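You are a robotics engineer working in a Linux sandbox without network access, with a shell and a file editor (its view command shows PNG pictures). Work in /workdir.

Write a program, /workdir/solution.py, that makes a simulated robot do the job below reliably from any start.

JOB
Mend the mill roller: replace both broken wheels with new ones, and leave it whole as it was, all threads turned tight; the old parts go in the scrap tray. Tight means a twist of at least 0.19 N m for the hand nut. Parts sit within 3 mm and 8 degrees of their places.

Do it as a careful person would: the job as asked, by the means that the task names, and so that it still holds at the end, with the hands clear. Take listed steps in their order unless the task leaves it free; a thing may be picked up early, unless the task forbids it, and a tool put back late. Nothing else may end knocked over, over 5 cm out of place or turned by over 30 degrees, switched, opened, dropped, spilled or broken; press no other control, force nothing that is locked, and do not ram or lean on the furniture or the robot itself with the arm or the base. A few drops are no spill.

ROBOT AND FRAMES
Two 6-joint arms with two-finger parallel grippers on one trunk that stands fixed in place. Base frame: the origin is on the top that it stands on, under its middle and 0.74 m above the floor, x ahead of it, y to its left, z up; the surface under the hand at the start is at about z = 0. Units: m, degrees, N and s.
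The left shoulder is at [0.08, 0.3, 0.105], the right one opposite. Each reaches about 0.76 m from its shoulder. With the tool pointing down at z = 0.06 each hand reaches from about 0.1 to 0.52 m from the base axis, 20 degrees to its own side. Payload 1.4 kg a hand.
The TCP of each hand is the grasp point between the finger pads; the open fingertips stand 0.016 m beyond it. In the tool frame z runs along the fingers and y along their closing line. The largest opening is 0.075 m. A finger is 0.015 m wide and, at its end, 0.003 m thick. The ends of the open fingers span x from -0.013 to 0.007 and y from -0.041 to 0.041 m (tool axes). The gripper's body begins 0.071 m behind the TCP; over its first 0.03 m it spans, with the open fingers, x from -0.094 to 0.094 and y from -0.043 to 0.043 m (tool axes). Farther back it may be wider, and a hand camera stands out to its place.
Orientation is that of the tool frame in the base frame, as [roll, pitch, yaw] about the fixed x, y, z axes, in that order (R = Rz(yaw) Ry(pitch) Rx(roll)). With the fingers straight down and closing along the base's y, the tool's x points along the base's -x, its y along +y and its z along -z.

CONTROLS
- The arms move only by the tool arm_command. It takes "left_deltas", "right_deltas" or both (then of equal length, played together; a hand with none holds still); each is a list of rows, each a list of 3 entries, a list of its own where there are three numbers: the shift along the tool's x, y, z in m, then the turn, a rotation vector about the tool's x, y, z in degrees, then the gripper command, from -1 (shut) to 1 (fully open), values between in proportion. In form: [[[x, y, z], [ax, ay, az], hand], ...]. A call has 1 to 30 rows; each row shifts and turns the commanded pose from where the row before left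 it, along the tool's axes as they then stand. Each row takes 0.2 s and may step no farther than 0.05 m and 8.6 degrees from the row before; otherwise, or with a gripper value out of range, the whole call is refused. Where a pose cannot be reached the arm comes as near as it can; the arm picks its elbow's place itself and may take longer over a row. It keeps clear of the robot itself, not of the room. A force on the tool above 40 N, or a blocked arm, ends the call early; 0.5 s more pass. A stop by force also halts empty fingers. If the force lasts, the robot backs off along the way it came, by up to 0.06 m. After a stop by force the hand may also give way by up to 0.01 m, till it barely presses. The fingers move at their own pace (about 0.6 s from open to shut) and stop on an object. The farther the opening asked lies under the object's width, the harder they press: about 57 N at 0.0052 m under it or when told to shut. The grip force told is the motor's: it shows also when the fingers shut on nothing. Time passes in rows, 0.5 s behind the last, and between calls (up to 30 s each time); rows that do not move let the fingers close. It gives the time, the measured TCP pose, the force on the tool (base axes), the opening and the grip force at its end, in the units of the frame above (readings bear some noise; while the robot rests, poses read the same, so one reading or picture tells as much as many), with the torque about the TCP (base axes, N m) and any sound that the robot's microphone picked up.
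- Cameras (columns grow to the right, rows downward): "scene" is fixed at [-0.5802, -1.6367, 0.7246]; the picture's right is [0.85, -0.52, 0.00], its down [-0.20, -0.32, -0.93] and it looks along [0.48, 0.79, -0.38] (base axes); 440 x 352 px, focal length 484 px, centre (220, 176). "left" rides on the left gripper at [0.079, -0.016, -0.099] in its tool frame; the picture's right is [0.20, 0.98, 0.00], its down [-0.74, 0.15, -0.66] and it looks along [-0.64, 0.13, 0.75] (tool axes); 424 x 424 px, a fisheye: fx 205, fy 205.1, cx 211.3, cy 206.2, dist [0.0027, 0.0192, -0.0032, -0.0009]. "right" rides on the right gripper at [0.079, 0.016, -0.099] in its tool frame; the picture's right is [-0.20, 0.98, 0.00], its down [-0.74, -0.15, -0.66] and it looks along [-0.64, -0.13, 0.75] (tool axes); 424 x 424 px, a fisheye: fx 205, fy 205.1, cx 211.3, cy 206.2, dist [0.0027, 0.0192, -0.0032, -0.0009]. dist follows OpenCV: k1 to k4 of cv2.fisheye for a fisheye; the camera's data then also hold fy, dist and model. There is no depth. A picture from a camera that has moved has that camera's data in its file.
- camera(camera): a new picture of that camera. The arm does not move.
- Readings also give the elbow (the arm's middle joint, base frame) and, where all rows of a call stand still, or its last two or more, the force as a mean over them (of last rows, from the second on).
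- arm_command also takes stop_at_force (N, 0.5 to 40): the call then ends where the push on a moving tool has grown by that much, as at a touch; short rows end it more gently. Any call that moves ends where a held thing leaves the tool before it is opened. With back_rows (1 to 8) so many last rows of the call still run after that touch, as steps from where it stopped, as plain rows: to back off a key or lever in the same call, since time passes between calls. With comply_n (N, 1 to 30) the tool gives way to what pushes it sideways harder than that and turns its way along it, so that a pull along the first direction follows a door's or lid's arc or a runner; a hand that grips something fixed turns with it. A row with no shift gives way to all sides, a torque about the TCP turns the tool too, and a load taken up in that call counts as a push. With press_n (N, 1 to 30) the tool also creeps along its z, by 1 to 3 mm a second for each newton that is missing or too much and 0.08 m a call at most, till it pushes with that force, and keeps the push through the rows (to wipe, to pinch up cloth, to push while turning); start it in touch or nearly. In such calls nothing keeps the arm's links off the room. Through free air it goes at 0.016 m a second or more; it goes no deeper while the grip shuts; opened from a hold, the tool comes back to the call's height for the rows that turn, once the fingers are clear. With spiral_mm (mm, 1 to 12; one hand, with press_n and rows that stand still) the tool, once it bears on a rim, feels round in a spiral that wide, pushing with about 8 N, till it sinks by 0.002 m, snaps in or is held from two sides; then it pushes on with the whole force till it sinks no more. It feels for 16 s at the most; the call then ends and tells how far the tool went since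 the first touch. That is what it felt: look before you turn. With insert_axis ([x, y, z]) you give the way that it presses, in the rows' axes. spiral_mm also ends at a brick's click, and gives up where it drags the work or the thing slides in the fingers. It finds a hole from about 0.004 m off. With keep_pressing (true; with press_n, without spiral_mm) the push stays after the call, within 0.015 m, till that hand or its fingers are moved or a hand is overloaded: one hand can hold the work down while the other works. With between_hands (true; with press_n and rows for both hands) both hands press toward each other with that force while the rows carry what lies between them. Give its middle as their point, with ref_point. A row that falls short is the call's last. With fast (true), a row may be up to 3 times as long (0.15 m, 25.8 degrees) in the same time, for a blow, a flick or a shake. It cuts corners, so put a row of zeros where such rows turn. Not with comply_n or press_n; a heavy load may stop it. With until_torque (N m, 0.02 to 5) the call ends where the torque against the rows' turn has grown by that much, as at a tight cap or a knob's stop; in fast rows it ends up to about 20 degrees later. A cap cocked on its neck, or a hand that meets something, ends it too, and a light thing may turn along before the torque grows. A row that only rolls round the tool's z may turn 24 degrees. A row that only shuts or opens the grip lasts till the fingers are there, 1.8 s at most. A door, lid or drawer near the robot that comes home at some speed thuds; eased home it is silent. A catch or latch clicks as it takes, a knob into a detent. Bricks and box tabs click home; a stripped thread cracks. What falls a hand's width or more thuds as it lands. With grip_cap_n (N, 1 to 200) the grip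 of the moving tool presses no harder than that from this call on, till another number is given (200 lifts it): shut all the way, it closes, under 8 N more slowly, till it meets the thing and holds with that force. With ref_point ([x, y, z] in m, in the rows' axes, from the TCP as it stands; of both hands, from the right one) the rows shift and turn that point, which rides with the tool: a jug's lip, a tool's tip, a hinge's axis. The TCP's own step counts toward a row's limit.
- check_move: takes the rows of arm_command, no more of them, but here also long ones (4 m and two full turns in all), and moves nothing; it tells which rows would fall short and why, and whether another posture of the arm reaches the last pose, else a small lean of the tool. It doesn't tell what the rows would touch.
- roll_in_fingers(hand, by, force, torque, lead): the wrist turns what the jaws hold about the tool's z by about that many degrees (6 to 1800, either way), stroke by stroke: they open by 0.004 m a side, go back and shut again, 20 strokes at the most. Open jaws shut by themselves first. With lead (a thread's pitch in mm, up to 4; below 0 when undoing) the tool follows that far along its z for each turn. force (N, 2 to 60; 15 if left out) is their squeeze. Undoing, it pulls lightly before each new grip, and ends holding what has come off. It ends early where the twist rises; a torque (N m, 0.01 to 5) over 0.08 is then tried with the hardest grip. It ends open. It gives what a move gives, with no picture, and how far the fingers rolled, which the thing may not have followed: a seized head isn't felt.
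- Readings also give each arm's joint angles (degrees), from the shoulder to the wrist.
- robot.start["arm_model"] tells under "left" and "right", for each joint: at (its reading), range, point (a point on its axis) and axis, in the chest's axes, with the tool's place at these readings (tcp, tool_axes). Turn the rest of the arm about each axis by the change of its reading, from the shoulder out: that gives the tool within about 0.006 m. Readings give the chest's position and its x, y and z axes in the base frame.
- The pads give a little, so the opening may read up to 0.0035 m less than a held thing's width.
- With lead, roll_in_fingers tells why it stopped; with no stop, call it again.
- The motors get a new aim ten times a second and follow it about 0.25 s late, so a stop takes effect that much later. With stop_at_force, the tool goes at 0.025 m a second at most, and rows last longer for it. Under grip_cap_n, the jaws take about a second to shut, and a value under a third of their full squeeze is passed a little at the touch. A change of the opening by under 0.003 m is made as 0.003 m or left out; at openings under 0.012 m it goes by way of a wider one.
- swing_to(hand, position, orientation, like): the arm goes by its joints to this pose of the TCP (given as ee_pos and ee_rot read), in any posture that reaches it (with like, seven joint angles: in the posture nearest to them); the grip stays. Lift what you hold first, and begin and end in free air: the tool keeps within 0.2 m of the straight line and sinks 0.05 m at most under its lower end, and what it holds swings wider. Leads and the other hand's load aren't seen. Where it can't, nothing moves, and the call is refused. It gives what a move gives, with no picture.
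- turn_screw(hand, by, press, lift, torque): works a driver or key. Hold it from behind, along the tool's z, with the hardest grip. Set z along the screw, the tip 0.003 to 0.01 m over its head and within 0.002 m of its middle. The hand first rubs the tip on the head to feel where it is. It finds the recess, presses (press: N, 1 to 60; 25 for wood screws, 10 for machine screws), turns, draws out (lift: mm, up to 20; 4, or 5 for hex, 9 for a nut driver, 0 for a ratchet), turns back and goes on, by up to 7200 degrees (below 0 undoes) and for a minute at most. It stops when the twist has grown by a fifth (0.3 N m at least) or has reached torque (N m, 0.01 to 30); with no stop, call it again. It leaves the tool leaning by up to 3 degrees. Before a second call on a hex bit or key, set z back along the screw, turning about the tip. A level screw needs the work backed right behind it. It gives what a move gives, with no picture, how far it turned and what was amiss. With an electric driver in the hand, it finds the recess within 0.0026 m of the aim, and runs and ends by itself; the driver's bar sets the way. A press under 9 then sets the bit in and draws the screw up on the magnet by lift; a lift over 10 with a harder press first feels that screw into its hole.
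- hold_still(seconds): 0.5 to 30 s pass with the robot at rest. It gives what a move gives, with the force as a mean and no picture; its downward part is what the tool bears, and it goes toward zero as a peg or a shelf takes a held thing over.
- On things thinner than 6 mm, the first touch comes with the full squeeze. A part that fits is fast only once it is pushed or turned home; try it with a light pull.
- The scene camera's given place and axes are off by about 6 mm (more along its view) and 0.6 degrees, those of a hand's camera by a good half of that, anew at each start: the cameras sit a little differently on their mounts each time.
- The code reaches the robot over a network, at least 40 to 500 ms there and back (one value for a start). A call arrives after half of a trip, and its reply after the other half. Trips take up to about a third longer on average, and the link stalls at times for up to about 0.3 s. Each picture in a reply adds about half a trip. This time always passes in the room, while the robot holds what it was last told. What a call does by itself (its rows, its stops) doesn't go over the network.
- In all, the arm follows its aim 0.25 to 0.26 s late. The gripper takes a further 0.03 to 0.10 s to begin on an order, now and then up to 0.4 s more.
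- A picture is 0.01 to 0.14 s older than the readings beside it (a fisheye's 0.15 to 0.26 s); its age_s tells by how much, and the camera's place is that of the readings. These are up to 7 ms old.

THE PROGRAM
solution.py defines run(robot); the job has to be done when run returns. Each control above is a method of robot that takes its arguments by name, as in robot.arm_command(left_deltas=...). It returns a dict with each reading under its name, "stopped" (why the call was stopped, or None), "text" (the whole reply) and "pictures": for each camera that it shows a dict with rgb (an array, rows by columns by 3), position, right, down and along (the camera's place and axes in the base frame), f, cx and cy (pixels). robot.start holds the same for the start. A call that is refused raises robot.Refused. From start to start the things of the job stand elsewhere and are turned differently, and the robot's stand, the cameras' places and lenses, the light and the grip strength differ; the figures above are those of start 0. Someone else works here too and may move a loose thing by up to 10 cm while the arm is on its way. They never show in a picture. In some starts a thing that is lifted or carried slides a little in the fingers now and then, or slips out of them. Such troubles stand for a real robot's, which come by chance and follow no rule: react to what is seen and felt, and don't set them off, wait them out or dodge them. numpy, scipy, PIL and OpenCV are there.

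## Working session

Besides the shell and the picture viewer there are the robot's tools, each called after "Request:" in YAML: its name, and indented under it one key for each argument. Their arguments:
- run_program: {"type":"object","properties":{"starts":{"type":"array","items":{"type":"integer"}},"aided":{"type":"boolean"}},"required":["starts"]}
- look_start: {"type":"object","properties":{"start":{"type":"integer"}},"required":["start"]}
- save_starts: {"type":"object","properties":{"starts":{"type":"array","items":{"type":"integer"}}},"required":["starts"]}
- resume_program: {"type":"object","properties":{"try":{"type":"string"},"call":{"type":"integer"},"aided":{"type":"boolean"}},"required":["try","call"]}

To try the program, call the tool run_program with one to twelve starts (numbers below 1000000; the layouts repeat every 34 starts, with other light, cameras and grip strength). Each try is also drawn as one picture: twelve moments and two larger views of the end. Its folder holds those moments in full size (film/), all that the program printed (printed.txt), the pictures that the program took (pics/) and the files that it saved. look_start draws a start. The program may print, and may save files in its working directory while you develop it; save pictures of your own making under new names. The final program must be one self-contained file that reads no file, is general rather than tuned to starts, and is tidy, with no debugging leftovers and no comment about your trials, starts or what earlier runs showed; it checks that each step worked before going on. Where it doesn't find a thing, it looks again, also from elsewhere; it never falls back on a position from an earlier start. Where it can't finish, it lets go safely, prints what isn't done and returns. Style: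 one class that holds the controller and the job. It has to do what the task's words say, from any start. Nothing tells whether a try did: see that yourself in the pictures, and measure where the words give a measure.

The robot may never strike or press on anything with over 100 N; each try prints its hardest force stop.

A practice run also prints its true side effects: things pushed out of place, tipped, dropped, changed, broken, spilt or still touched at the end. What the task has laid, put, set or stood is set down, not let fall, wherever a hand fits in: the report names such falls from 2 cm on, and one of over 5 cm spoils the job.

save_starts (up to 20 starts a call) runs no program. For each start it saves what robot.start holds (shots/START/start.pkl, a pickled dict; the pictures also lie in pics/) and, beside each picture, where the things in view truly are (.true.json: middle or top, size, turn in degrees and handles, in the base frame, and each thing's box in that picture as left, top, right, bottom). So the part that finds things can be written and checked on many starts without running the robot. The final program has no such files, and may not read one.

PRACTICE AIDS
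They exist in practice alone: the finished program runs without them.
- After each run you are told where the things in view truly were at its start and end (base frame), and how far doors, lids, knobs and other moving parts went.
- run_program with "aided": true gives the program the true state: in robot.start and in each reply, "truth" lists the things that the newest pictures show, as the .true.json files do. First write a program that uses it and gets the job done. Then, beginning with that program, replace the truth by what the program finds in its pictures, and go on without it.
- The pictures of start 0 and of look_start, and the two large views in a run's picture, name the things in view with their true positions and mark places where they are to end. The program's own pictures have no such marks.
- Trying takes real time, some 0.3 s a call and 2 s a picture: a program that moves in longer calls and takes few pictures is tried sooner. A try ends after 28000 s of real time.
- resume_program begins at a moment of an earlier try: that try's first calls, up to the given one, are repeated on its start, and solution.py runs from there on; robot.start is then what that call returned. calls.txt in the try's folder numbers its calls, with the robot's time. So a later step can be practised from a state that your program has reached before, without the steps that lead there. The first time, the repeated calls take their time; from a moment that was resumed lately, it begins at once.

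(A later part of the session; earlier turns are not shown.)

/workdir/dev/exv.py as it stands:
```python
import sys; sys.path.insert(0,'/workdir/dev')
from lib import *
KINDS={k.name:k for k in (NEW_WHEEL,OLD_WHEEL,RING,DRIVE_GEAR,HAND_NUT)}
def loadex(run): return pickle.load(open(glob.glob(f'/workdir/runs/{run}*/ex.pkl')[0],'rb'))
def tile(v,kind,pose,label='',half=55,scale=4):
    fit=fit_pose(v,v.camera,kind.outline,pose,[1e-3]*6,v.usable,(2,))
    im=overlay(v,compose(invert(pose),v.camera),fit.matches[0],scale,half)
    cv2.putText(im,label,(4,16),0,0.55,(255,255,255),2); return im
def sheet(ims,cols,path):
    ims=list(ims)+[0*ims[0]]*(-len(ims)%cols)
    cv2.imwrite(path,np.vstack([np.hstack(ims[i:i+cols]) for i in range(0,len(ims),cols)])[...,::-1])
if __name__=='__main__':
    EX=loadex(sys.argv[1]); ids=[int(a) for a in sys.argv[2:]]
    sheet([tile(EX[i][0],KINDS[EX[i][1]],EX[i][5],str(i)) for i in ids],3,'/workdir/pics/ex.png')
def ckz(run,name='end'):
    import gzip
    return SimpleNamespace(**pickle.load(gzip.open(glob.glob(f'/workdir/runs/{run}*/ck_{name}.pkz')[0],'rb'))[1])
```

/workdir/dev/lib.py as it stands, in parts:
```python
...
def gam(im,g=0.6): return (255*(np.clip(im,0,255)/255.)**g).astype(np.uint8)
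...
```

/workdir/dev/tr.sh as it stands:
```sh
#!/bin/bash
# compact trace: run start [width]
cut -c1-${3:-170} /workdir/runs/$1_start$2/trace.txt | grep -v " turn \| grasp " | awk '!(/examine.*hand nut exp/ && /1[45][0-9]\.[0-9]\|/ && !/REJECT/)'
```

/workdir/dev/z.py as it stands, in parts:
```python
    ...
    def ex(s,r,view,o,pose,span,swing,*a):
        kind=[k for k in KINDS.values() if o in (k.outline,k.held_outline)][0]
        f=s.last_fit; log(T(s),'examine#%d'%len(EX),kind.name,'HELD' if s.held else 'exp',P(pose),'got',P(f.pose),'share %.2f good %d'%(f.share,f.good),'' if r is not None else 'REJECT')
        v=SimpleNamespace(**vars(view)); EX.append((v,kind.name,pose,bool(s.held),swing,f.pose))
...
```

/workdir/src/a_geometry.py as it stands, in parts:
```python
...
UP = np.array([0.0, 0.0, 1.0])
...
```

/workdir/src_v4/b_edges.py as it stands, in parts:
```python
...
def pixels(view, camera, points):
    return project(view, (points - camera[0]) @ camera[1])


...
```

Request:
run_program:
  starts: [10,13,18,25,41,2,3,5,11,16,20,32]

```text
start 10: the program ran to its end; ended at 490 s after 290 calls; force stops 0; side effects: none; picture: runs/024_start10/film.png
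truly, at the start (base frame, m): crusher wheel middle [0.225, -0.15, 0.034], turned -90.0 degrees; crusher wheel middle [0.225, -0.15, 0.061], turned -90.0 degrees; crusher wheel middle [0.118, -0.034, 0.009], turned 76.0 degrees; crusher wheel middle [0.199, 0.207, 0.009], turned -132.0 degrees; drive gear middle [0.225, -0.15, 0.141], turned -90.0 degrees; hand nut middle [0.223, -0.15, 0.163], turned -90.0 degrees; broken wheel middle [0.225, -0.15, 0.088], turned -90.0 degrees; broken wheel middle [0.225, -0.15, 0.115], turned -90.0 degrees; scrap top [0.19, -0.45, 0.004], turned -90.0 degrees; leaflet middle [0.488, -0.463, 0.133], turned -94.0 degrees; apple mill hopper middle [0.5, 0.29, 0.072], turned -82.0 degrees; scrap tray middle [0.19, -0.45, 0.015], turned -90.0 degrees
truly, at the end (base frame, m): crusher wheel middle [0.118, -0.034, 0.009], turned 76.0 degrees; crusher wheel middle [0.199, 0.207, 0.009], turned -132.0 degrees; drive gear middle [0.141, 0.058, 0.008], turned -59.0 degrees; hand nut middle [0.215, -0.007, 0.014], turned -148.0 degrees; scrap top [0.19, -0.45, 0.004], turned -90.0 degrees; scrap tray middle [0.19, -0.45, 0.015], turned -90.0 degrees; leaflet middle [0.488, -0.463, 0.133], turned -94.0 degrees; apple mill hopper middle [0.5, 0.29, 0.072], turned -82.0 degrees
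Trying again: the broken wheel slipped out of the fingers
Trying again: the broken wheel is not where it was
Trying again: the broken wheel is not where it was
Trying again: the broken wheel is not where it was
Trying again: the broken wheel is not where it was
Trying again: the broken wheel is not where it was
Trying again: the broken wheel is not where it was
Trying again: the broken wheel is not where it was
Trying again: the broken wheel is not where it was
Trying again: the broken wheel is not where it was
Trying again: the broken wheel is not where it was
Trying again: the broken wheel is not where it was
Traceback (most recent call last):
  File "solution.py", line 1701, in run
    try: job.mend(); print('done')
         ~~~~~~~~^^
  File "solution.py", line 1574, in mend
    self.persist(self.remove, part)
    ~~~~~~~~~~~~^^^^^^^^^^^^^^^^^^^
  File "solution.py", line 1539, in persist
    raise RuntimeError(f"the {part.kind.name} could not be handled")
RuntimeError: the broken wheel could not be handled

start 13: the program ran to its end; ended at 1136 s after 567 calls; force stops 0; side effects: none; picture: runs/024_start13/film.png
truly, at the start (base frame, m): crusher wheel middle [0.225, -0.15, 0.034], turned -90.0 degrees; spacer middle [0.225, -0.15, 0.048], turned -90.0 degrees; crusher wheel middle [0.225, -0.15, 0.061], turned -90.0 degrees; spacer middle [0.225, -0.15, 0.075], turned -90.0 degrees; crusher wheel middle [0.218, -0.016, 0.009], turned 90.0 degrees; spacer middle [0.225, -0.15, 0.101], turned -90.0 degrees; crusher wheel middle [0.275, 0.156, 0.009], turned 74.0 degrees; spacer middle [0.225, -0.15, 0.128], turned -90.0 degrees; drive gear middle [0.225, -0.15, 0.141], turned -90.0 degrees; hand nut middle [0.223, -0.15, 0.163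], turned -90.0 degrees; broken wheel middle [0.225, -0.15, 0.088], turned -90.0 degrees; broken wheel middle [0.225, -0.15, 0.115], turned -90.0 degrees; scrap top [0.19, -0.45, 0.004], turned -90.0 degrees; apple mill hopper middle [0.5, 0.29, 0.072], turned -82.0 degrees; leaflet middle [0.447, -0.473, 0.133], turned -76.0 degrees; scrap tray middle [0.19, -0.45, 0.015], turned -90.0 degrees
truly, at the end (base frame, m): crusher wheel middle [0.225, -0.15, 0.034], turned -90.0 degrees; spacer middle [0.225, -0.15, 0.048], turned -90.0 degrees; crusher wheel middle [0.225, -0.15, 0.061], turned -90.0 degrees; spacer middle [0.225, -0.15, 0.075], turned -90.0 degrees; crusher wheel middle [0.225, -0.15, 0.115], turned 90.0 degrees; spacer middle [0.225, -0.15, 0.101], turned -90.0 degrees; crusher wheel middle [0.225, -0.15, 0.088], turned 90.0 degrees; spacer middle [0.225, -0.15, 0.128], turned -89.0 degrees; drive gear middle [0.225, -0.15, 0.141], turned -89.0 degrees; hand nut middle [0.225, -0.152, 0.163], turned -11.0 degrees; broken wheel middle [0.191, -0.415, 0.013], turned 157.0 degrees; broken wheel middle [0.189, -0.487, 0.013], turned 159.0 degrees; scrap top [0.19, -0.45, 0.004], turned -90.0 degrees; scrap tray middle [0.19, -0.45, 0.015], turned -90.0 degrees; apple mill hopper middle [0.5, 0.29, 0.072], turned -82.0 degrees; leaflet middle [0.447, -0.473, 0.133], turned -76.0 degrees
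Trying again: the spacer is not where it was
done

start 18: the program ran to its end; ended at 1147 s after 640 calls; force stops 0; side effects: none; picture: runs/024_start18/film.png
truly, at the start (base frame, m): crusher wheel middle [0.225, -0.2, 0.034], turned -90.0 degrees; spacer middle [0.225, -0.2, 0.048], turned -90.0 degrees; crusher wheel middle [0.225, -0.2, 0.061], turned -90.0 degrees; spacer middle [0.225, -0.2, 0.075], turned -90.0 degrees; crusher wheel middle [0.134, -0.204, 0.009], turned -57.0 degrees; spacer middle [0.225, -0.2, 0.101], turned -90.0 degrees; crusher wheel middle [0.27, -0.032, 0.009], turned 5.0 degrees; spacer middle [0.225, -0.2, 0.128], turned -90.0 degrees; drive gear middle [0.225, -0.2, 0.141], turned -90.0 degrees; hand nut middle [0.223, -0.2, 0.163], turned -90.0 degrees; broken wheel middle [0.225, -0.2, 0.088], turned -90.0 degrees; broken wheel middle [0.225, -0.2, 0.115], turned -90.0 degrees; scrap top [0.19, -0.5, 0.004], turned -90.0 degrees; apple mill hopper middle [0.5, 0.24, 0.072], turned -82.0 degrees; leaflet middle [0.422, -0.556, 0.133], turned -75.0 degrees; scrap tray middle [0.19, -0.5, 0.015], turned -90.0 degrees
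truly, at the end (base frame, m): crusher wheel middle [0.225, -0.2, 0.034], turned -90.0 degrees; spacer middle [0.225, -0.2, 0.048], turned -90.0 degrees; crusher wheel middle [0.225, -0.2, 0.061], turned -90.0 degrees; spacer middle [0.225, -0.2, 0.075], turned -90.0 degrees; crusher wheel middle [0.225, -0.2, 0.088], turned 1.0 degrees; spacer middle [0.225, -0.2, 0.101], turned -90.0 degrees; crusher wheel middle [0.225, -0.2, 0.115], turned 0.0 degrees; spacer middle [0.225, -0.2, 0.128], turned -91.0 degrees; drive gear middle [0.225, -0.2, 0.141], turned -89.0 degrees; hand nut middle [0.224, -0.202, 0.163], turned -30.0 degrees; broken wheel middle [0.193, -0.466, 0.013], turned 173.0 degrees; broken wheel middle [0.193, -0.537, 0.013], turned 179.0 degrees; scrap top [0.19, -0.5, 0.004], turned -90.0 degrees; scrap tray middle [0.19, -0.5, 0.015], turned -90.0 degrees; apple mill hopper middle [0.5, 0.24, 0.072], turned -82.0 degrees; leaflet middle [0.422, -0.556, 0.133], turned -75.0 degrees
Trying again: the gear slipped out of the fingers
Trying again: the gear slipped out of the fingers
Trying again: the gear is not where it was
Trying again: the gear slipped out of the fingers
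Trying again: the arm does not get to a pose
Trying again: the arm does not get to a pose
Trying again: the arm does not get to a pose
Trying again: the new wheel slipped out of the fingers
done

start 25: the program ran to its end; ended at 939 s after 533 calls; force stops 0; side effects: none; picture: runs/024_start25/film.png
truly, at the start (base frame, m): crusher wheel middle [0.225, -0.2, 0.034], turned -90.0 degrees; crusher wheel middle [0.225, -0.2, 0.061], turned -90.0 degrees; crusher wheel middle [0.186, -0.027, 0.009], turned -81.0 degrees; crusher wheel middle [0.266, 0.192, 0.009], turned -172.0 degrees; drive gear middle [0.225, -0.2, 0.141], turned -90.0 degrees; hand nut middle [0.223, -0.2, 0.163], turned -90.0 degrees; broken wheel middle [0.225, -0.2, 0.088], turned -90.0 degrees; broken wheel middle [0.225, -0.2, 0.115], turned -90.0 degrees; scrap top [0.19, -0.5, 0.004], turned -90.0 degrees; apple mill hopper middle [0.5, 0.24, 0.072], turned -82.0 degrees; leaflet middle [0.409, -0.495, 0.133], turned -93.0 degrees; scrap tray middle [0.19, -0.5, 0.015], turned -90.0 degrees
truly, at the end (base frame, m): crusher wheel middle [0.225, -0.2, 0.034], turned -90.0 degrees; crusher wheel middle [0.225, -0.2, 0.061], turned -90.0 degrees; crusher wheel middle [0.225, -0.2, 0.115], turned -90.0 degrees; crusher wheel middle [0.225, -0.2, 0.088], turned 180.0 degrees; drive gear middle [0.225, -0.2, 0.141], turned -89.0 degrees; hand nut middle [0.224, -0.201, 0.163], turned -35.0 degrees; broken wheel middle [0.195, -0.536, 0.013], turned 166.0 degrees; broken wheel middle [0.194, -0.466, 0.013], turned 160.0 degrees; scrap top [0.19, -0.5, 0.004], turned -90.0 degrees; leaflet middle [0.409, -0.495, 0.133], turned -93.0 degrees; scrap tray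 middle [0.19, -0.5, 0.015], turned -90.0 degrees; apple mill hopper middle [0.5, 0.24, 0.072], turned -82.0 degrees
done

start 41: the program ran to its end; ended at 60 s after 42 calls; force stops 0; side effects: none; picture: runs/024_start41/film.png
truly, at the start (base frame, m): crusher wheel middle [0.125, -0.2, 0.034], turned -90.0 degrees; crusher wheel middle [0.125, -0.2, 0.061], turned -90.0 degrees; crusher wheel middle [0.174, 0.209, 0.009], turned -49.0 degrees; crusher wheel middle [0.069, -0.078, 0.009], turned 1.0 degrees; drive gear middle [0.125, -0.2, 0.141], turned -90.0 degrees; hand nut middle [0.123, -0.2, 0.163], turned -90.0 degrees; broken wheel middle [0.125, -0.2, 0.088], turned -90.0 degrees; broken wheel middle [0.125, -0.2, 0.115], turned -90.0 degrees; scrap top [0.09, -0.5, 0.004], turned -90.0 degrees; apple mill hopper middle [0.398, 0.24, 0.072], turned -82.0 degrees; leaflet middle [0.336, -0.543, 0.133], turned -76.0 degrees; scrap tray middle [0.09, -0.5, 0.015], turned -90.0 degrees
truly, at the end (base frame, m): crusher wheel middle [0.125, -0.2, 0.034], turned -90.0 degrees; crusher wheel middle [0.125, -0.2, 0.061], turned -90.0 degrees; crusher wheel middle [0.174, 0.209, 0.009], turned -49.0 degrees; crusher wheel middle [0.069, -0.078, 0.009], turned 1.0 degrees; drive gear middle [0.125, -0.2, 0.141], turned -90.0 degrees; hand nut middle [0.123, -0.2, 0.163], turned -90.0 degrees; broken wheel middle [0.125, -0.2, 0.088], turned -90.0 degrees; broken wheel middle [0.125, -0.2, 0.115], turned -90.0 degrees; scrap top [0.09, -0.5, 0.004], turned -90.0 degrees; scrap tray middle [0.09, -0.5, 0.015], turned -90.0 degrees; leaflet middle [0.336, -0.543, 0.133], turned -76.0 degrees; apple mill hopper middle [0.398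, 0.24, 0.072], turned -82.0 degrees
  try: return f(s,p)
                ~^^^^^
  File "solution.py", line 1543, in remove
    (self.unscrew if part.kind is HAND_NUT else self.take_off)(part)
    ~~~~~~~~~~~~~~~~~~~~~~~~~~~~~~~~~~~~~~~~~~~~~~~~~~~~~~~~~~^^^^^^
  File "solution.py", line 1473, in unscrew
    lean, low, high = self.nut_range()
                      ~~~~~~~~~~~~~~^^
  File "solution.py", line 1636, in g
    r=f(self,*a,**k); after(self,r,*a,**k); return r
  File "solution.py", line 1401, in nut_range
    raise RuntimeError("there is no room to turn the hand nut")
RuntimeError: there is no room to turn the hand nut

start 2: the program ran to its end; ended at 1026 s after 589 calls; force stops 0; side effects: none; picture: runs/024_start2/film.png
truly, at the start (base frame, m): crusher wheel middle [0.194, 0.159, 0.034], turned 45.0 degrees; crusher wheel middle [0.194, 0.159, 0.061], turned 45.0 degrees; crusher wheel middle [0.093, 0.054, 0.009], turned -16.0 degrees; crusher wheel middle [0.235, -0.048, 0.009], turned 17.0 degrees; drive gear middle [0.194, 0.159, 0.141], turned 45.0 degrees; hand nut middle [0.196, 0.158, 0.163], turned 45.0 degrees; broken wheel middle [0.194, 0.159, 0.088], turned 45.0 degrees; broken wheel middle [0.194, 0.159, 0.115], turned 45.0 degrees; scrap top [0.431, 0.346, 0.004], turned 45.0 degrees; scrap tray middle [0.431, 0.346, 0.015], turned 45.0 degrees; leaflet middle [0.248, 0.577, 0.133], turned 30.0 degrees
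truly, at the end (base frame, m): crusher wheel middle [0.195, 0.159, 0.034], turned 45.0 degrees; crusher wheel middle [0.195, 0.159, 0.061], turned 45.0 degrees; crusher wheel middle [0.195, 0.159, 0.115], turned 45.0 degrees; crusher wheel middle [0.194, 0.159, 0.088], turned 45.0 degrees; drive gear middle [0.195, 0.159, 0.141], turned 46.0 degrees; hand nut middle [0.196, 0.159, 0.163], turned 86.0 degrees; broken wheel middle [0.413, 0.319, 0.013], turned 108.0 degrees; broken wheel middle [0.463, 0.37, 0.013], turned 115.0 degrees; scrap top [0.431, 0.346, 0.004], turned 45.0 degrees; scrap tray middle [0.431, 0.346, 0.015], turned 45.0 degrees; leaflet middle [0.248, 0.577, 0.133], turned 30.0 degrees
Trying again: the new wheel is not where it was
done

start 3: the program ran to its end; ended at 1076 s after 564 calls; force stops 0; side effects: none; picture: runs/024_start3/film.png
truly, at the start (base frame, m): crusher wheel middle [0.225, -0.2, 0.034], turned -90.0 degrees; crusher wheel middle [0.225, -0.2, 0.061], turned -90.0 degrees; crusher wheel middle [0.104, -0.154, 0.009], turned 36.0 degrees; crusher wheel middle [0.174, -0.007, 0.009], turned 112.0 degrees; drive gear middle [0.225, -0.2, 0.141], turned -90.0 degrees; hand nut middle [0.223, -0.2, 0.163], turned -90.0 degrees; broken wheel middle [0.225, -0.2, 0.088], turned -90.0 degrees; broken wheel middle [0.225, -0.2, 0.115], turned -90.0 degrees; scrap top [0.19, -0.5, 0.004], turned -90.0 degrees; leaflet middle [0.412, -0.419, 0.133], turned -99.0 degrees; apple mill hopper middle [0.5, 0.24, 0.072], turned -82.0 degrees; scrap tray middle [0.19, -0.5, 0.015], turned -90.0 degrees
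truly, at the end (base frame, m): crusher wheel middle [0.225, -0.2, 0.034], turned -89.0 degrees; crusher wheel middle [0.225, -0.2, 0.061], turned -89.0 degrees; crusher wheel middle [0.225, -0.2, 0.115], turned -91.0 degrees; crusher wheel middle [0.225, -0.2, 0.088], turned 90.0 degrees; drive gear middle [0.225, -0.2, 0.141], turned -89.0 degrees; hand nut middle [0.223, -0.2, 0.163], turned -94.0 degrees; broken wheel middle [0.192, -0.536, 0.013], turned 144.0 degrees; leaflet middle [0.412, -0.419, 0.133], turned -99.0 degrees; scrap tray middle [0.19, -0.5, 0.015], turned -90.0 degrees; apple mill hopper middle [0.5, 0.24, 0.072], turned -82.0 degrees
Trying again: the new wheel is not where it was
Trying again: the fingers missed the new wheel
done

start 5: the program ran to its end; ended at 1665 s after 871 calls; force stops 0; side effects: none; picture: runs/024_start5/film.png
truly, at the start (base frame, m): crusher wheel middle [0.225, -0.15, 0.034], turned -90.0 degrees; crusher wheel middle [0.225, -0.15, 0.061], turned -90.0 degrees; crusher wheel middle [0.314, -0.021, 0.009], turned 30.0 degrees; crusher wheel middle [0.323, 0.073, 0.009], turned 162.0 degrees; drive gear middle [0.225, -0.15, 0.141], turned -90.0 degrees; hand nut middle [0.223, -0.15, 0.163], turned -90.0 degrees; broken wheel middle [0.225, -0.15, 0.088], turned -90.0 degrees; broken wheel middle [0.225, -0.15, 0.115], turned -90.0 degrees; scrap top [0.19, -0.45, 0.004], turned -90.0 degrees; leaflet middle [0.514, -0.365, 0.133], turned -90.0 degrees; apple mill hopper middle [0.5, 0.29, 0.072], turned -82.0 degrees; scrap tray middle [0.19, -0.45, 0.015], turned -90.0 degrees
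truly, at the end (base frame, m): crusher wheel middle [0.225, -0.15, 0.035], turned -90.0 degrees; crusher wheel middle [0.225, -0.15, 0.061], turned -90.0 degrees; crusher wheel middle [0.225, -0.15, 0.115], turned 0.0 degrees; crusher wheel middle [0.225, -0.15, 0.088], turned -179.0 degrees; drive gear middle [0.344, -0.033, 0.008], turned -50.0 degrees; hand nut middle [0.151, -0.01, 0.014], turned -161.0 degrees; broken wheel middle [0.193, -0.416, 0.013], turned 139.0 degrees; broken wheel middle [0.195, -0.484, 0.013], turned 156.0 degrees; scrap top [0.19, -0.45, 0.004], turned -90.0 degrees; apple mill hopper middle [0.5, 0.29, 0.072], turned -82.0 degrees; leaflet middle [0.514, -0.365, 0.133], turned -90.0 degrees; scrap tray middle [0.19, -0.45, 0.015], turned -90.0 degrees
Trying again: the gear is not where it was
Traceback (most recent call last):
  File "solution.py", line 1701, in run
    try: job.mend(); print('done')
         ~~~~~~~~^^
  File "solution.py", line 1576, in mend
    self.persist(self.mount, part)
    ~~~~~~~~~~~~^^^^^^^^^^^^^^^^^^
  File "solution.py", line 1539, in persist
    raise RuntimeError(f"the {part.kind.name} could not be handled")
RuntimeError: the gear could not be handled

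start 11: the program ran to its end; ended at 986 s after 538 calls; force stops 0; side effects: none; picture: runs/024_start11/film.png
truly, at the start (base frame, m): crusher wheel middle [0.225, -0.2, 0.034], turned -90.0 degrees; crusher wheel middle [0.225, -0.2, 0.061], turned -90.0 degrees; crusher wheel middle [0.067, 0.118, 0.009], turned -62.0 degrees; crusher wheel middle [0.427, -0.098, 0.009], turned -23.0 degrees; drive gear middle [0.225, -0.2, 0.141], turned -90.0 degrees; hand nut middle [0.223, -0.2, 0.163], turned -90.0 degrees; broken wheel middle [0.225, -0.2, 0.088], turned -90.0 degrees; broken wheel middle [0.225, -0.2, 0.115], turned -90.0 degrees; scrap top [0.19, -0.5, 0.004], turned -90.0 degrees; apple mill hopper middle [0.5, 0.24, 0.072], turned -82.0 degrees; leaflet middle [0.435, -0.526, 0.133], turned -111.0 degrees; scrap tray middle [0.19, -0.5, 0.015], turned -90.0 degrees
truly, at the end (base frame, m): crusher wheel middle [0.225, -0.2, 0.034], turned -90.0 degrees; crusher wheel middle [0.225, -0.2, 0.061], turned -90.0 degrees; crusher wheel middle [0.225, -0.2, 0.088], turned -180.0 degrees; crusher wheel middle [0.225, -0.2, 0.115], turned -1.0 degrees; drive gear middle [0.225, -0.2, 0.141], turned -90.0 degrees; hand nut middle [0.224, -0.202, 0.163], turned -23.0 degrees; broken wheel middle [0.194, -0.539, 0.013], turned 152.0 degrees; scrap tray middle [0.19, -0.5, 0.015], turned -90.0 degrees; leaflet middle [0.435, -0.526, 0.133], turned -111.0 degrees; apple mill hopper middle [0.5, 0.24, 0.072], turned -82.0 degrees
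done

start 16: the program ran to its end; ended at 1081 s after 560 calls; force stops 0; side effects: none; picture: runs/024_start16/film.png
truly, at the start (base frame, m): crusher wheel middle [0.225, -0.2, 0.034], turned -90.0 degrees; crusher wheel middle [0.225, -0.2, 0.061], turned -90.0 degrees; crusher wheel middle [0.154, -0.053, 0.009], turned -32.0 degrees; crusher wheel middle [0.123, -0.166, 0.009], turned 18.0 degrees; drive gear middle [0.225, -0.2, 0.141], turned -90.0 degrees; hand nut middle [0.223, -0.2, 0.163], turned -90.0 degrees; broken wheel middle [0.225, -0.2, 0.088], turned -90.0 degrees; broken wheel middle [0.225, -0.2, 0.115], turned -90.0 degrees; scrap top [0.19, -0.5, 0.004], turned -90.0 degrees; leaflet middle [0.429, -0.423, 0.133], turned -102.0 degrees; apple mill hopper middle [0.5, 0.24, 0.072], turned -82.0 degrees; scrap tray middle [0.19, -0.5, 0.015], turned -90.0 degrees
truly, at the end (base frame, m): crusher wheel middle [0.225, -0.2, 0.034], turned -90.0 degrees; crusher wheel middle [0.225, -0.2, 0.061], turned -90.0 degrees; crusher wheel middle [0.225, -0.2, 0.088], turned -90.0 degrees; crusher wheel middle [0.225, -0.2, 0.115], turned -90.0 degrees; drive gear middle [0.225, -0.2, 0.141], turned -89.0 degrees; hand nut middle [0.224, -0.201, 0.163], turned -37.0 degrees; broken wheel middle [0.191, -0.537, 0.013], turned 150.0 degrees; broken wheel middle [0.191, -0.467, 0.013], turned 160.0 degrees; scrap top [0.19, -0.5, 0.004], turned -90.0 degrees; leaflet middle [0.429, -0.423, 0.133], turned -102.0 degrees; scrap tray middle [0.19, -0.5, 0.015], turned -90.0 degrees; apple mill hopper middle [0.5, 0.24, 0.072], turned -82.0 degrees
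Trying again: the new wheel slipped out of the fingers
Trying again: the new wheel is not where it was
done

start 20: the program ran to its end; ended at 937 s after 538 calls; force stops 0; side effects: none; picture: runs/024_start20/film.png
truly, at the start (base frame, m): crusher wheel middle [0.225, -0.2, 0.034], turned -90.0 degrees; crusher wheel middle [0.225, -0.2, 0.061], turned -90.0 degrees; crusher wheel middle [0.371, 0.017, 0.009], turned -169.0 degrees; broken wheel middle [0.225, -0.2, 0.088], turned -90.0 degrees; apple mill hopper middle [0.5, 0.24, 0.072], turned -82.0 degrees; leaflet middle [0.434, -0.521, 0.133], turned -79.0 degrees; scrap tray middle [0.19, -0.5, 0.015], turned -90.0 degrees
truly, at the end (base frame, m): crusher wheel middle [0.225, -0.2, 0.034], turned -90.0 degrees; crusher wheel middle [0.225, -0.2, 0.061], turned -90.0 degrees; crusher wheel middle [0.225, -0.2, 0.088], turned -180.0 degrees; crusher wheel middle [0.225, -0.2, 0.115], turned 0.0 degrees; drive gear middle [0.225, -0.2, 0.141], turned -89.0 degrees; hand nut middle [0.223, -0.201, 0.163], turned -61.0 degrees; scrap tray middle [0.19, -0.5, 0.015], turned -90.0 degrees; leaflet middle [0.434, -0.521, 0.133], turned -79.0 degrees
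done

start 32: the program ran to its end; ended at 430 s after 221 calls; force stops 0; side effects: none; picture: runs/024_start32/film.png
truly, at the start (base frame, m): crusher wheel middle [0.225, -0.2, 0.034], turned -90.0 degrees; spacer middle [0.225, -0.2, 0.048], turned -90.0 degrees; crusher wheel middle [0.225, -0.2, 0.061], turned -90.0 degrees; spacer middle [0.225, -0.2, 0.075], turned -90.0 degrees; crusher wheel middle [0.147, 0.189, 0.009], turned -65.0 degrees; spacer middle [0.225, -0.2, 0.101], turned -90.0 degrees; crusher wheel middle [0.02, -0.107, 0.009], turned 125.0 degrees; spacer middle [0.225, -0.2, 0.128], turned -90.0 degrees; drive gear middle [0.225, -0.2, 0.141], turned -90.0 degrees; hand nut middle [0.223, -0.2, 0.163], turned -90.0 degrees; broken wheel middle [0.225, -0.2, 0.088], turned -90.0 degrees; broken wheel middle [0.225, -0.2, 0.115], turned -90.0 degrees; scrap top [0.19, -0.5, 0.004], turned -90.0 degrees; leaflet middle [0.478, -0.354, 0.133], turned -103.0 degrees; apple mill hopper middle [0.5, 0.24, 0.072], turned -82.0 degrees; scrap tray middle [0.19, -0.5, 0.015], turned -90.0 degrees
truly, at the end (base frame, m): crusher wheel middle [0.225, -0.2, 0.034], turned -90.0 degrees; spacer middle [0.225, -0.2, 0.048], turned -90.0 degrees; crusher wheel middle [0.225, -0.2, 0.061], turned -90.0 degrees; spacer middle [0.225, -0.2, 0.075], turned -90.0 degrees; crusher wheel middle [0.147, 0.189, 0.009], turned -65.0 degrees; spacer middle [0.225, -0.2, 0.101], turned -90.0 degrees; crusher wheel middle [0.02, -0.107, 0.009], turned 125.0 degrees; spacer middle [0.225, -0.2, 0.128], turned -90.0 degrees; drive gear middle [0.225, -0.2, 0.141], turned -88.0 degrees; broken wheel middle [0.225, -0.2, 0.088],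 turned -90.0 degrees; broken wheel middle [0.225, -0.2, 0.115], turned -90.0 degrees; scrap top [0.19, -0.5, 0.004], turned -90.0 degrees; scrap tray middle [0.19, -0.5, 0.015], turned -90.0 degrees; leaflet middle [0.478, -0.354, 0.133], turned -103.0 degrees; apple mill hopper middle [0.5, 0.24, 0.072], turned -82.0 degrees
Trying again: the gear slipped out of the fingers
     ~^^^^^
  File "solution.py", line 1547, in remove
    self.pick(part, False)
    ~~~~~~~~~^^^^^^^^^^^^^
  File "solution.py", line 1262, in pick
    self.seize(part, self.approach(part, to_mount), LIFT)
                     ~~~~~~~~~~~~~^^^^^^^^^^^^^^^^
  File "solution.py", line 1246, in approach
    way = self.best_grasp(part, to_mount and part.exact)
  File "solution.py", line 1636, in g
    r=f(self,*a,**k); after(self,r,*a,**k); return r
  File "solution.py", line 1204, in best_grasp
    raise RuntimeError(f"a {part.kind.name} can't be reached")
RuntimeError: a gear can't be reached
```

```bash
cd /workdir && for s in 10 18 16 32; do echo "--- $s"; grep -n "SLIP" -B2 -A5 runs/024_start$s/trace.txt | grep -v " grasp \| == \|TROUBLE the .* slipped" | cut -c1-150; done | head -70
```

```text
--- 10
50- 197  357s press (2,) {'rows': 5}  [0.8 0.6 1.6]
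51- 198  358s take gap 30.8 at (203.1 -147.8 108.7|90.3 t0.0) hold [ 2.92  0.   24.22]
52: 199  361s SLIP broken wheel (201.5 -147.0 168.8|90.6 t0.9)
54- 214  378s survey tray (174.6 -449.4 0.0|90.0 t0.0)
55- 214  378s find broken wheel (185.0 -536.9 0.0|0.0 t0.0)
--- 18
52- 214  384s take gap 54.9 at (223.0 -199.6 133.0|90.4 t0.0) hold [ 2.36  0.   20.27]
53: 216  390s SLIP gear (364.1 -156.7 78.3|111.7 t0.4)
55- 219  394s find gear (378.2 -161.9 0.0|0.0 t0.0)
58- 222  398s examine#20 gear exp (374.9 -167.7 0.0|0.0 t0.0) got (380.5 -163.9 -4.1|18.2 t1.1) share 0.78 good 74 
--
60- 224  400s examine#21 gear exp (380.5 -163.9 -4.1|18.2 t0.0) got (380.1 -164.0 -3.6|18.4 t1.1) share 0.69 good 65 
61- 228  407s take gap 54.9 at (380.1 -164.0 -3.6|18.4 t0.0) hold [ 1.32 -0.   19.97]
62: 229  409s SLIP gear (379.0 -161.7 55.5|18.3 t0.1)
64- 232  413s find gear (374.7 -161.8 0.0|0.0 t0.0)
67- 235  417s examine#22 gear exp (374.8 -163.9 0.0|0.0 t0.0) got (377.3 -162.6 -3.9|19.5 t1.3) share 0.78 good 74 
--
76- 245  431s examine#25 gear exp (363.8 -223.8 -3.0|19.7 t0.0) got (364.0 -224.2 -2.8|19.4 t0.8) share 0.68 good 65 
77- 248  436s take gap 54.9 at (364.0 -224.2 -2.8|19.4 t0.0) hold [ 1.43 -0.   19.76]
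78: 249  438s SLIP gear (365.0 -223.1 52.6|19.6 t0.3)
80- 252  442s find gear (362.5 -224.9 0.0|0.0 t0.0)
83- 255  446s examine#26 gear exp (357.8 -226.2 0.0|0.0 t0.0) got (363.2 -226.2 -3.2|20.9 t1.2) share 0.75 good 71 
--
149- 406  710s press (2,) {'rows': 5}  [ 0.3 -0.9  1.7]
150- 407  712s take gap 30.6 at (267.0 -36.2 -0.7|5.7 t0.0) hold [ 2.32  0.   24.52]
151: 408  714s SLIP new wheel (267.0 -35.7 52.1|6.0 t0.1)
153- 411  718s find new wheel (259.9 -32.8 0.0|0.0 t0.0)
156- 414  722s examine#41 new wheel exp (258.6 -36.9 0.0|0.0 t0.0) got (261.4 -32.0 -2.3|8.7 t1.3) share 0.80 good 82 
--- 16
77- 279  542s press (2,) {'rows': 5}  [-0.1 -0.6  1.5]
78- 280  544s take gap 30.7 at (159.5 -53.6 2.2|-31.1 t0.0) hold [ 1.99 -0.   24.67]
79: 281  545s SLIP new wheel (159.1 -53.8 44.8|-31.4 t0.5)
81- 284  550s find new wheel (164.7 -54.2 0.0|0.0 t0.0)
84- 287  554s examine#22 new wheel exp (164.1 -57.9 0.0|0.0 t0.0) got (165.0 -52.9 -1.6|-32.1 t0.4) share 0.85 good 89 
--- 32
52- 204  404s take gap 55.1 at (221.2 -196.8 133.0|-89.4 t0.0) hold [ 1.42 -0.   20.47]
53: 205  406s SLIP gear (221.5 -195.7 169.1|-89.1 t0.6)
55- 220  428s survey tray (187.4 -496.0 0.0|90.0 t0.0)
56- 220  428s find gear (673.0 167.0 0.0|0.0 t0.0)
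```

```bash
cd /workdir && dev/tr.sh 024 5 150 | grep -n "== mount gear" -A 32 | head -64
```

```text
57: 319  558s == mount gear 1
58- 322  563s examine#27 gear exp (279.1 -300.1 0.0|47.9 t0.0) got (279.8 -307.7 -1.1|53.6 t0.0) share 0.03 good 3 REJECT
59- 322  563s examine#28 gear exp (279.1 -300.1 0.0|0.0 t0.0) got (291.9 -302.0 -0.9|28.3 t0.1) share 0.03 good 3 REJECT
60- 322  563s TROUBLE the gear is not where it was
61- 325  567s find gear (209.1 -315.0 0.0|0.0 t0.0)
62: 325  567s == mount gear 1
63- 328  571s examine#29 gear exp (212.3 -317.3 0.0|0.0 t0.0) got (212.2 -316.7 -0.4|-23.5 t1.2) share 0.69 good 65 
64- 330  574s examine#30 gear exp (212.2 -316.7 -0.4|-23.5 t0.0) got (212.3 -316.4 -0.5|-23.5 t1.6) share 0.62 good 58 
65- 335  580s take gap 55.4 at (212.3 -316.4 -0.5|-23.5 t0.0) hold [ 2.54  0.   19.7 ]
66- 338  587s examine#31 gear HELD (210.1 -148.6 170.1|90.0 t1.1) got (210.7 -148.0 170.9|90.0 t2.5) share 0.64 good 54 
67- 343  594s press (6,) {'rows': 10} (211.9 -146.3 144.1|90.5 t0.6) [-2.8 -1.7  1.3]
68- 344  611s press (8,) {'rows': 4, 'spiral_mm': 3} (211.5 -146.0 142.6|91.0 t2.2) [ 2.  -0.6  7.5]
69- 346  614s press (6,) {} (211.5 -145.9 142.5|90.7 t0.3) [-1.2 -1.7  2.5]
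70- 349  616s examine#32 gear HELD (211.4 -147.0 170.7|90.3 t0.7) got (217.0 -140.9 165.7|84.2 t1.3) share 0.34 good 30 REJECT
71- 351  618s examine#33 gear HELD (210.1 -147.8 169.0|90.2 t0.1) got (216.7 -141.3 164.4|85.5 t2.4) share 0.33 good 29 REJECT
72- 356  625s press (6,) {'rows': 10} (211.8 -146.2 142.0|93.8 t0.6) [-0.3 -1.1 11.4]
73- 358  628s press (6,) {} (212.2 -146.1 141.9|93.7 t0.2) [-2.  -1.8  4.1]
74- 361  630s examine#34 gear HELD (210.1 -144.9 169.9|90.6 t0.2) got (216.4 -138.0 165.3|83.3 t2.5) share 0.38 good 34 REJECT
75- 363  632s examine#35 gear HELD (210.5 -147.2 170.4|90.2 t0.1) got (214.4 -142.3 167.3|83.0 t1.9) share 0.32 good 28 REJECT
76- 368  639s press (6,) {'rows': 10} (212.2 -145.9 141.8|87.0 t0.9) [-1.5 -0.4 10.9]
77- 370  642s press (6,) {} (212.4 -146.2 141.9|87.2 t0.3) [0.  1.2 6.1]
78- 375  652s press (4,) {} (281.5 -280.8 -0.2|26.0 t0.3) [1.9 0.6 1.9]
79: 377  654s == mount gear 1
80- 380  657s examine#36 gear exp (281.5 -280.8 0.0|26.0 t0.0) got (281.2 -279.5 -0.1|28.6 t1.1) share 0.66 good 63 
81- 382  659s examine#37 gear exp (281.2 -279.5 -0.1|28.6 t0.0) got (280.9 -279.7 -0.1|28.6 t1.1) share 0.63 good 59 
82- 387  665s take gap 55.1 at (280.9 -279.7 -0.1|28.6 t0.0) hold [ 1.23  0.   20.87]
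83- 390  670s examine#38 gear HELD (209.7 -148.2 170.8|90.4 t0.6) got (209.4 -148.3 171.8|90.3 t1.1) share 0.68 good 57 
84- 395  678s press (6,) {'rows': 10} (211.4 -147.6 144.2|90.5 t0.5) [-2.2 -1.4  5.4]
85- 396  694s press (8,) {'rows': 4, 'spiral_mm': 3} (211.4 -147.4 143.7|91.5 t3.1) [3.1 1.3 6.1]
86- 399  697s examine#39 gear HELD (210.7 -146.7 169.4|90.7 t0.1) got (211.9 -145.6 168.9|91.6 t4.1) share 0.53 good 45 
87- 401  698s examine#40 gear HELD (209.8 -149.3 170.1|90.4 t0.5) got (207.9 -151.3 171.9|89.7 t2.1) share 0.55 good 46 
88- 404  703s press (6,) {'rows': 10} (212.9 -146.1 142.7|93.5 t1.0) [-2.  -2.1 12.2]
89- 406  706s press (6,) {} (213.3 -145.7 143.0|93.7 t0.7) [-0.7 -0.1  5.8]
90- 409  709s examine#41 gear HELD (208.7 -146.9 170.5|90.7 t0.6) got (208.5 -147.8 171.3|90.1 t1.8) share 0.55 good 47 
91- 411  710s examine#42 gear HELD (210.3 -146.9 169.5|90.0 t0.7) got (208.9 -148.0 170.5|90.0 t1.1) share 0.56 good 47 
92- 416  718s press (6,) {'rows': 10} (211.6 -145.8 145.6|87.4 t0.9) [-1.6 -3.3 10.9]
93- 417  734s press (8,) {'rows': 4, 'spiral_mm': 3} (213.7 -146.4 142.1|87.7 t1.2) [-3.4 -3.2  8.6]
94- 419  738s press (6,) {} (213.4 -146.5 143.6|87.4 t0.5) [-2.6 -1.5  6.4]
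95- 426  749s press (4,) {} (231.5 -4.5 -0.6|87.3 t0.8) [-0.4 -1.9  5.5]
96: 428  751s == mount gear 1
97- 431  754s examine#43 gear exp (231.5 -4.5 0.0|87.3 t0.0) got (231.2 -5.5 -0.8|87.8 t0.9) share 0.69 good 65 
98- 433  756s examine#44 gear exp (231.2 -5.5 -0.8|87.8 t0.0) got (230.2 -5.6 -0.1|87.9 t1.3) share 0.67 good 63 
99- 435  760s take gap 55.1 at (230.2 -5.6 -0.1|87.9 t0.0) hold [-0.23 -0.   19.32]
100- 438  765s examine#45 gear HELD (209.7 -147.7 171.8|90.2 t0.4) got (209.6 -147.4 171.9|90.4 t1.1) share 0.70 good 58 
101- 443  772s press (6,) {'rows': 10} (210.9 -147.8 144.6|90.5 t0.3) [-1.7 -1.7  4.9]
102- 444  789s press (8,) {'rows': 4, 'spiral_mm': 3} (211.1 -148.3 143.9|91.1 t2.8) [ 0.1 -0.7  5.4]
103- 447  792s examine#46 gear HELD (210.9 -147.3 170.3|90.4 t0.2) got (211.9 -146.6 170.2|91.5 t4.0) share 0.69 good 57 
104- 449  793s examine#47 gear HELD (210.3 -148.6 169.9|90.6 t0.9) got (209.2 -149.3 170.9|90.5 t1.7) share 0.71 good 59 
105- 454  800s press (6,) {'rows': 10} (212.1 -147.2 144.1|93.8 t0.7) [ 0.2 -0.9  6.2]
106- 455  817s press (8,) {'rows': 4, 'spiral_mm': 3} (211.7 -147.5 143.3|94.1 t3.0) [-0.1 -0.8  6.8]
107- 458  819s examine#48 gear HELD (210.3 -146.4 170.8|90.7 t0.3) got (210.3 -146.8 170.8|90.9 t2.9) share 0.60 good 50 
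108- 460  821s examine#49 gear HELD (210.1 -148.9 170.2|90.4 t0.6) got (208.9 -149.5 171.2|90.3 t1.4) share 0.66 good 55 
109- 466  829s press (6,) {'rows': 10} (211.6 -147.0 143.5|87.7 t0.7) [ 0.  -2.1 11.9]
110- 467  845s press (8,) {'rows': 4, 'spiral_mm': 3} (211.7 -147.2 143.5|87.5 t2.6) [-0.4 -2.1  4. ]
111- 474  858s press (4,) {} (277.4 -280.7 0.3|32.9 t0.2) [-1.8 -1.3  9.1]
112: 476  860s == mount gear 1
113- 479  863s examine#50 gear exp (277.4 -280.7 0.0|32.9 t0.0) got (276.8 -280.5 -0.5|32.8 t0.7) share 0.66 good 62 
114- 481  865s examine#51 gear exp (276.8 -280.5 -0.5|32.8 t0.0) got (276.3 -280.1 0.3|33.1 t1.1) share 0.65 good 61 
115- 485  871s take gap 55.4 at (276.3 -280.1 0.3|33.1 t0.0) hold [ 1.37 -0.   19.96]
116- 488  876s examine#52 gear HELD (210.8 -149.3 171.4|90.0 t0.3) got (210.5 -149.3 171.8|89.9 t1.3) share 0.71 good 60 
117- 493  882s press (6,) {'rows': 10} (211.3 -147.9 144.9|90.7 t0.4) [0.9 0.1 5.8]
118- 494  899s press (8,) {'rows': 4, 'spiral_mm': 3} (211.3 -147.7 144.6|91.2 t2.5) [1.5 0.9 7.4]
119- 497  902s examine#53 gear HELD (211.3 -146.9 170.7|90.4 t0.3) got (212.0 -146.0 170.1|90.5 t3.8) share 0.63 good 53 
120- 499  903s examine#54 gear HELD (210.5 -149.1 169.9|90.1 t1.2) got (209.3 -150.6 171.6|90.0 t2.3) share 0.71 good 60 
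```

```bash
cd /workdir && dev/tr.sh 024 5 130 | sed -n 1,56p | grep -v examine; ls runs/024_start5/film runs/024_start5/pics | head -30
```

```text
  30   38s calibrate True right (211.2 -148.1 0.0|90.5 t0.0) [ 0.   0.  -0.2  1.9 -1.8 -2.7  0.1  0.1 -0.1  0.1 -1.1 -5.4  1.8  6.
  42   56s survey tray (180.1 -447.6 0.0|90.0 t0.0)
  42   56s find new wheel (304.3 72.2 0.0|0.0 t0.0)
  42   56s find new wheel (295.4 -24.0 0.0|0.0 t0.0)
  42   56s == remove hand nut 0
  42   56s nut range 15 [-75.   72.5]
 146  283s nut free
 146  283s take gap 47.3 at (210.9 -147.1 161.4|-62.2 t0.0) hold [-5.83  0.   23.38]
 151  292s press (4,) {} (137.7 -10.0 -1.8|-104.4 t0.0) [0.3 0.2 6.5]
 153  294s == remove gear 1
 159  304s take gap 55.1 at (210.7 -146.7 133.0|90.5 t0.0) hold [ 0.81  0.   19.71]
 164  314s press (4,) {} (279.1 -300.1 0.6|47.9 t0.4) [-2.  -0.8  6.7]
 166  316s == remove spacer 2
 172  326s take gap 29.0 at (210.7 -146.7 123.0|90.5 t0.0) hold [ 1.97  0.   20.38]
 177  336s press (4,) {} (220.9 43.9 -0.8|112.9 t0.0) [0.2 0.3 5.2]
 179  338s == remove broken wheel 3
 188  351s press (2,) {'rows': 5}  [0.8 1.8 1.7]
 189  353s take gap 31.0 at (210.7 -146.7 108.7|90.5 t0.0) hold [ 2.7   0.   24.22]
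 194  364s press (4,) {} (179.7 -482.9 6.5|-23.4 t0.3) [ 0.4 -1.8  8.4]
 196  366s == remove spacer 4
 204  380s take gap 29.0 at (210.7 -146.7 96.5|90.5 t0.0) hold [ 1.41 -0.   20.58]
 209  390s press (4,) {} (79.6 -80.8 -0.4|117.8 t0.3) [-0.1  0.9  4.3]
 211  392s == remove broken wheel 5
 220  406s press (2,) {'rows': 5}  [0.4 0.5 1.7]
 221  408s take gap 31.0 at (210.7 -146.7 81.9|90.5 t0.0) hold [ 2.13  0.   24.48]
 226  419s press (4,) {} (180.9 -413.4 6.3|-40.4 t0.0) [-1.1  0.   7.7]
 228  421s == mount new wheel 6
 239  440s press (2,) {'rows': 5}  [0.2 0.7 4.5]
 240  441s take gap 30.4 at (306.4 74.9 0.8|-17.6 t0.0) hold [ 2.69 -0.   24.52]
 248  454s press (6,) {'rows': 10} (211.1 -148.6 136.2|0.4 t0.6) [1.2 0.6 1.3]
 250  458s press (6,) {} (210.0 -148.7 80.6|0.4 t0.4) [-0.2 -2.3  7.8]
 252  461s == mount spacer 4
 262  474s take gap 29.0 at (78.9 -80.5 -1.3|119.3 t0.0) hold [ 3.33 -0.   20.24]
 268  485s press (6,) {'rows': 10} (211.3 -146.9 129.7|90.0 t0.6) [0.8 0.8 1.4]
 270  488s press (6,) {} (211.0 -147.1 94.4|90.4 t0.5) [-0.7 -1.7  6.6]
 272  491s == mount new wheel 7
 283  506s press (2,) {'rows': 5}  [0.2 0.1 1.5]
 284  508s take gap 30.4 at (300.4 -20.2 2.1|30.0 t0.0) hold [ 2.17 -0.   24.7 ]
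 293  521s press (6,) {'rows': 10} (210.9 -147.8 137.7|0.6 t0.2) [ 0.  -1.2  1.8]
 295  524s press (6,) {} (210.1 -147.4 107.9|0.7 t0.3) [ 2.3 -1.3  7.9]
 297  527s == mount spacer 2
 307  540s take gap 29.0 at (221.8 43.9 -0.9|113.5 t0.0) hold [ 0.88  0.   19.74]
 315  552s press (6,) {'rows': 10} (211.2 -147.6 138.1|90.4 t0.1) [0.4 0.6 0.7]
 317  556s press (6,) {} (210.7 -147.1 121.4|90.5 t0.2) [1.6 0.  7.5]
runs/024_start5/film:
00_0s.png
01_51s.png
02_104s.png
03_146s.png
04_235s.png
05_371s.png
06_571s.png
07_752s.png
08_956s.png
09_1120s.png
10_1403s.png
11_1665s.png

runs/024_start5/pics:
000_left.json
000_left.png
000_right.json
000_right.png
000_scene.json
000_scene.png
012_right.json
012_right.png
017_right.json
017_right.png
019_right.json
019_right.png
022_right.json
022_right.png
024_right.json
```

View /workdir/runs/024_start10/film.png

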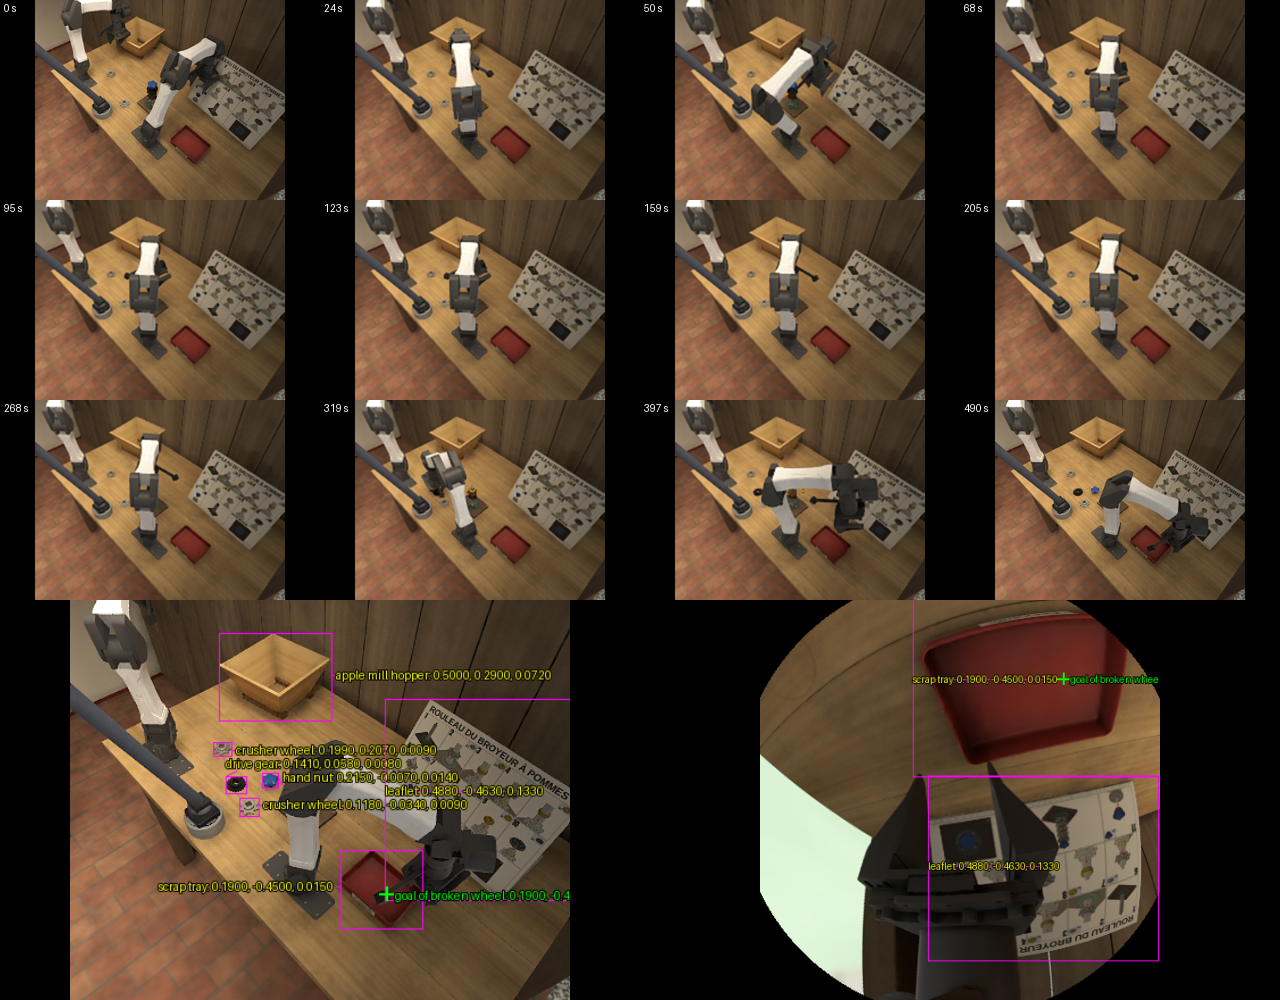

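```bash
cd /workdir/dev && python3 - <<'EOF'
from exv import *
EX=loadex('024_start5')
ims=[]
for i in (29,30,37,31):
    v,k,pose,held,sw,got=EX[i]
    ims.append(tile(v,KINDS[k],got,str(i),half=42,scale=5))
    c=pixels(v,v.camera,got[0]+0.008*UP).astype(int)
    im=v.rgb[max(0,c[1]-42):c[1]+42,c[0]-42:c[0]+42]; ims.append(cv2.resize(gam(im.astype(float)*2,0.7),(420,420),interpolation=cv2.INTER_CUBIC))
sheet(ims,4,'/workdir/pics/ex.png')
EOF
```

```text
(no output)
```

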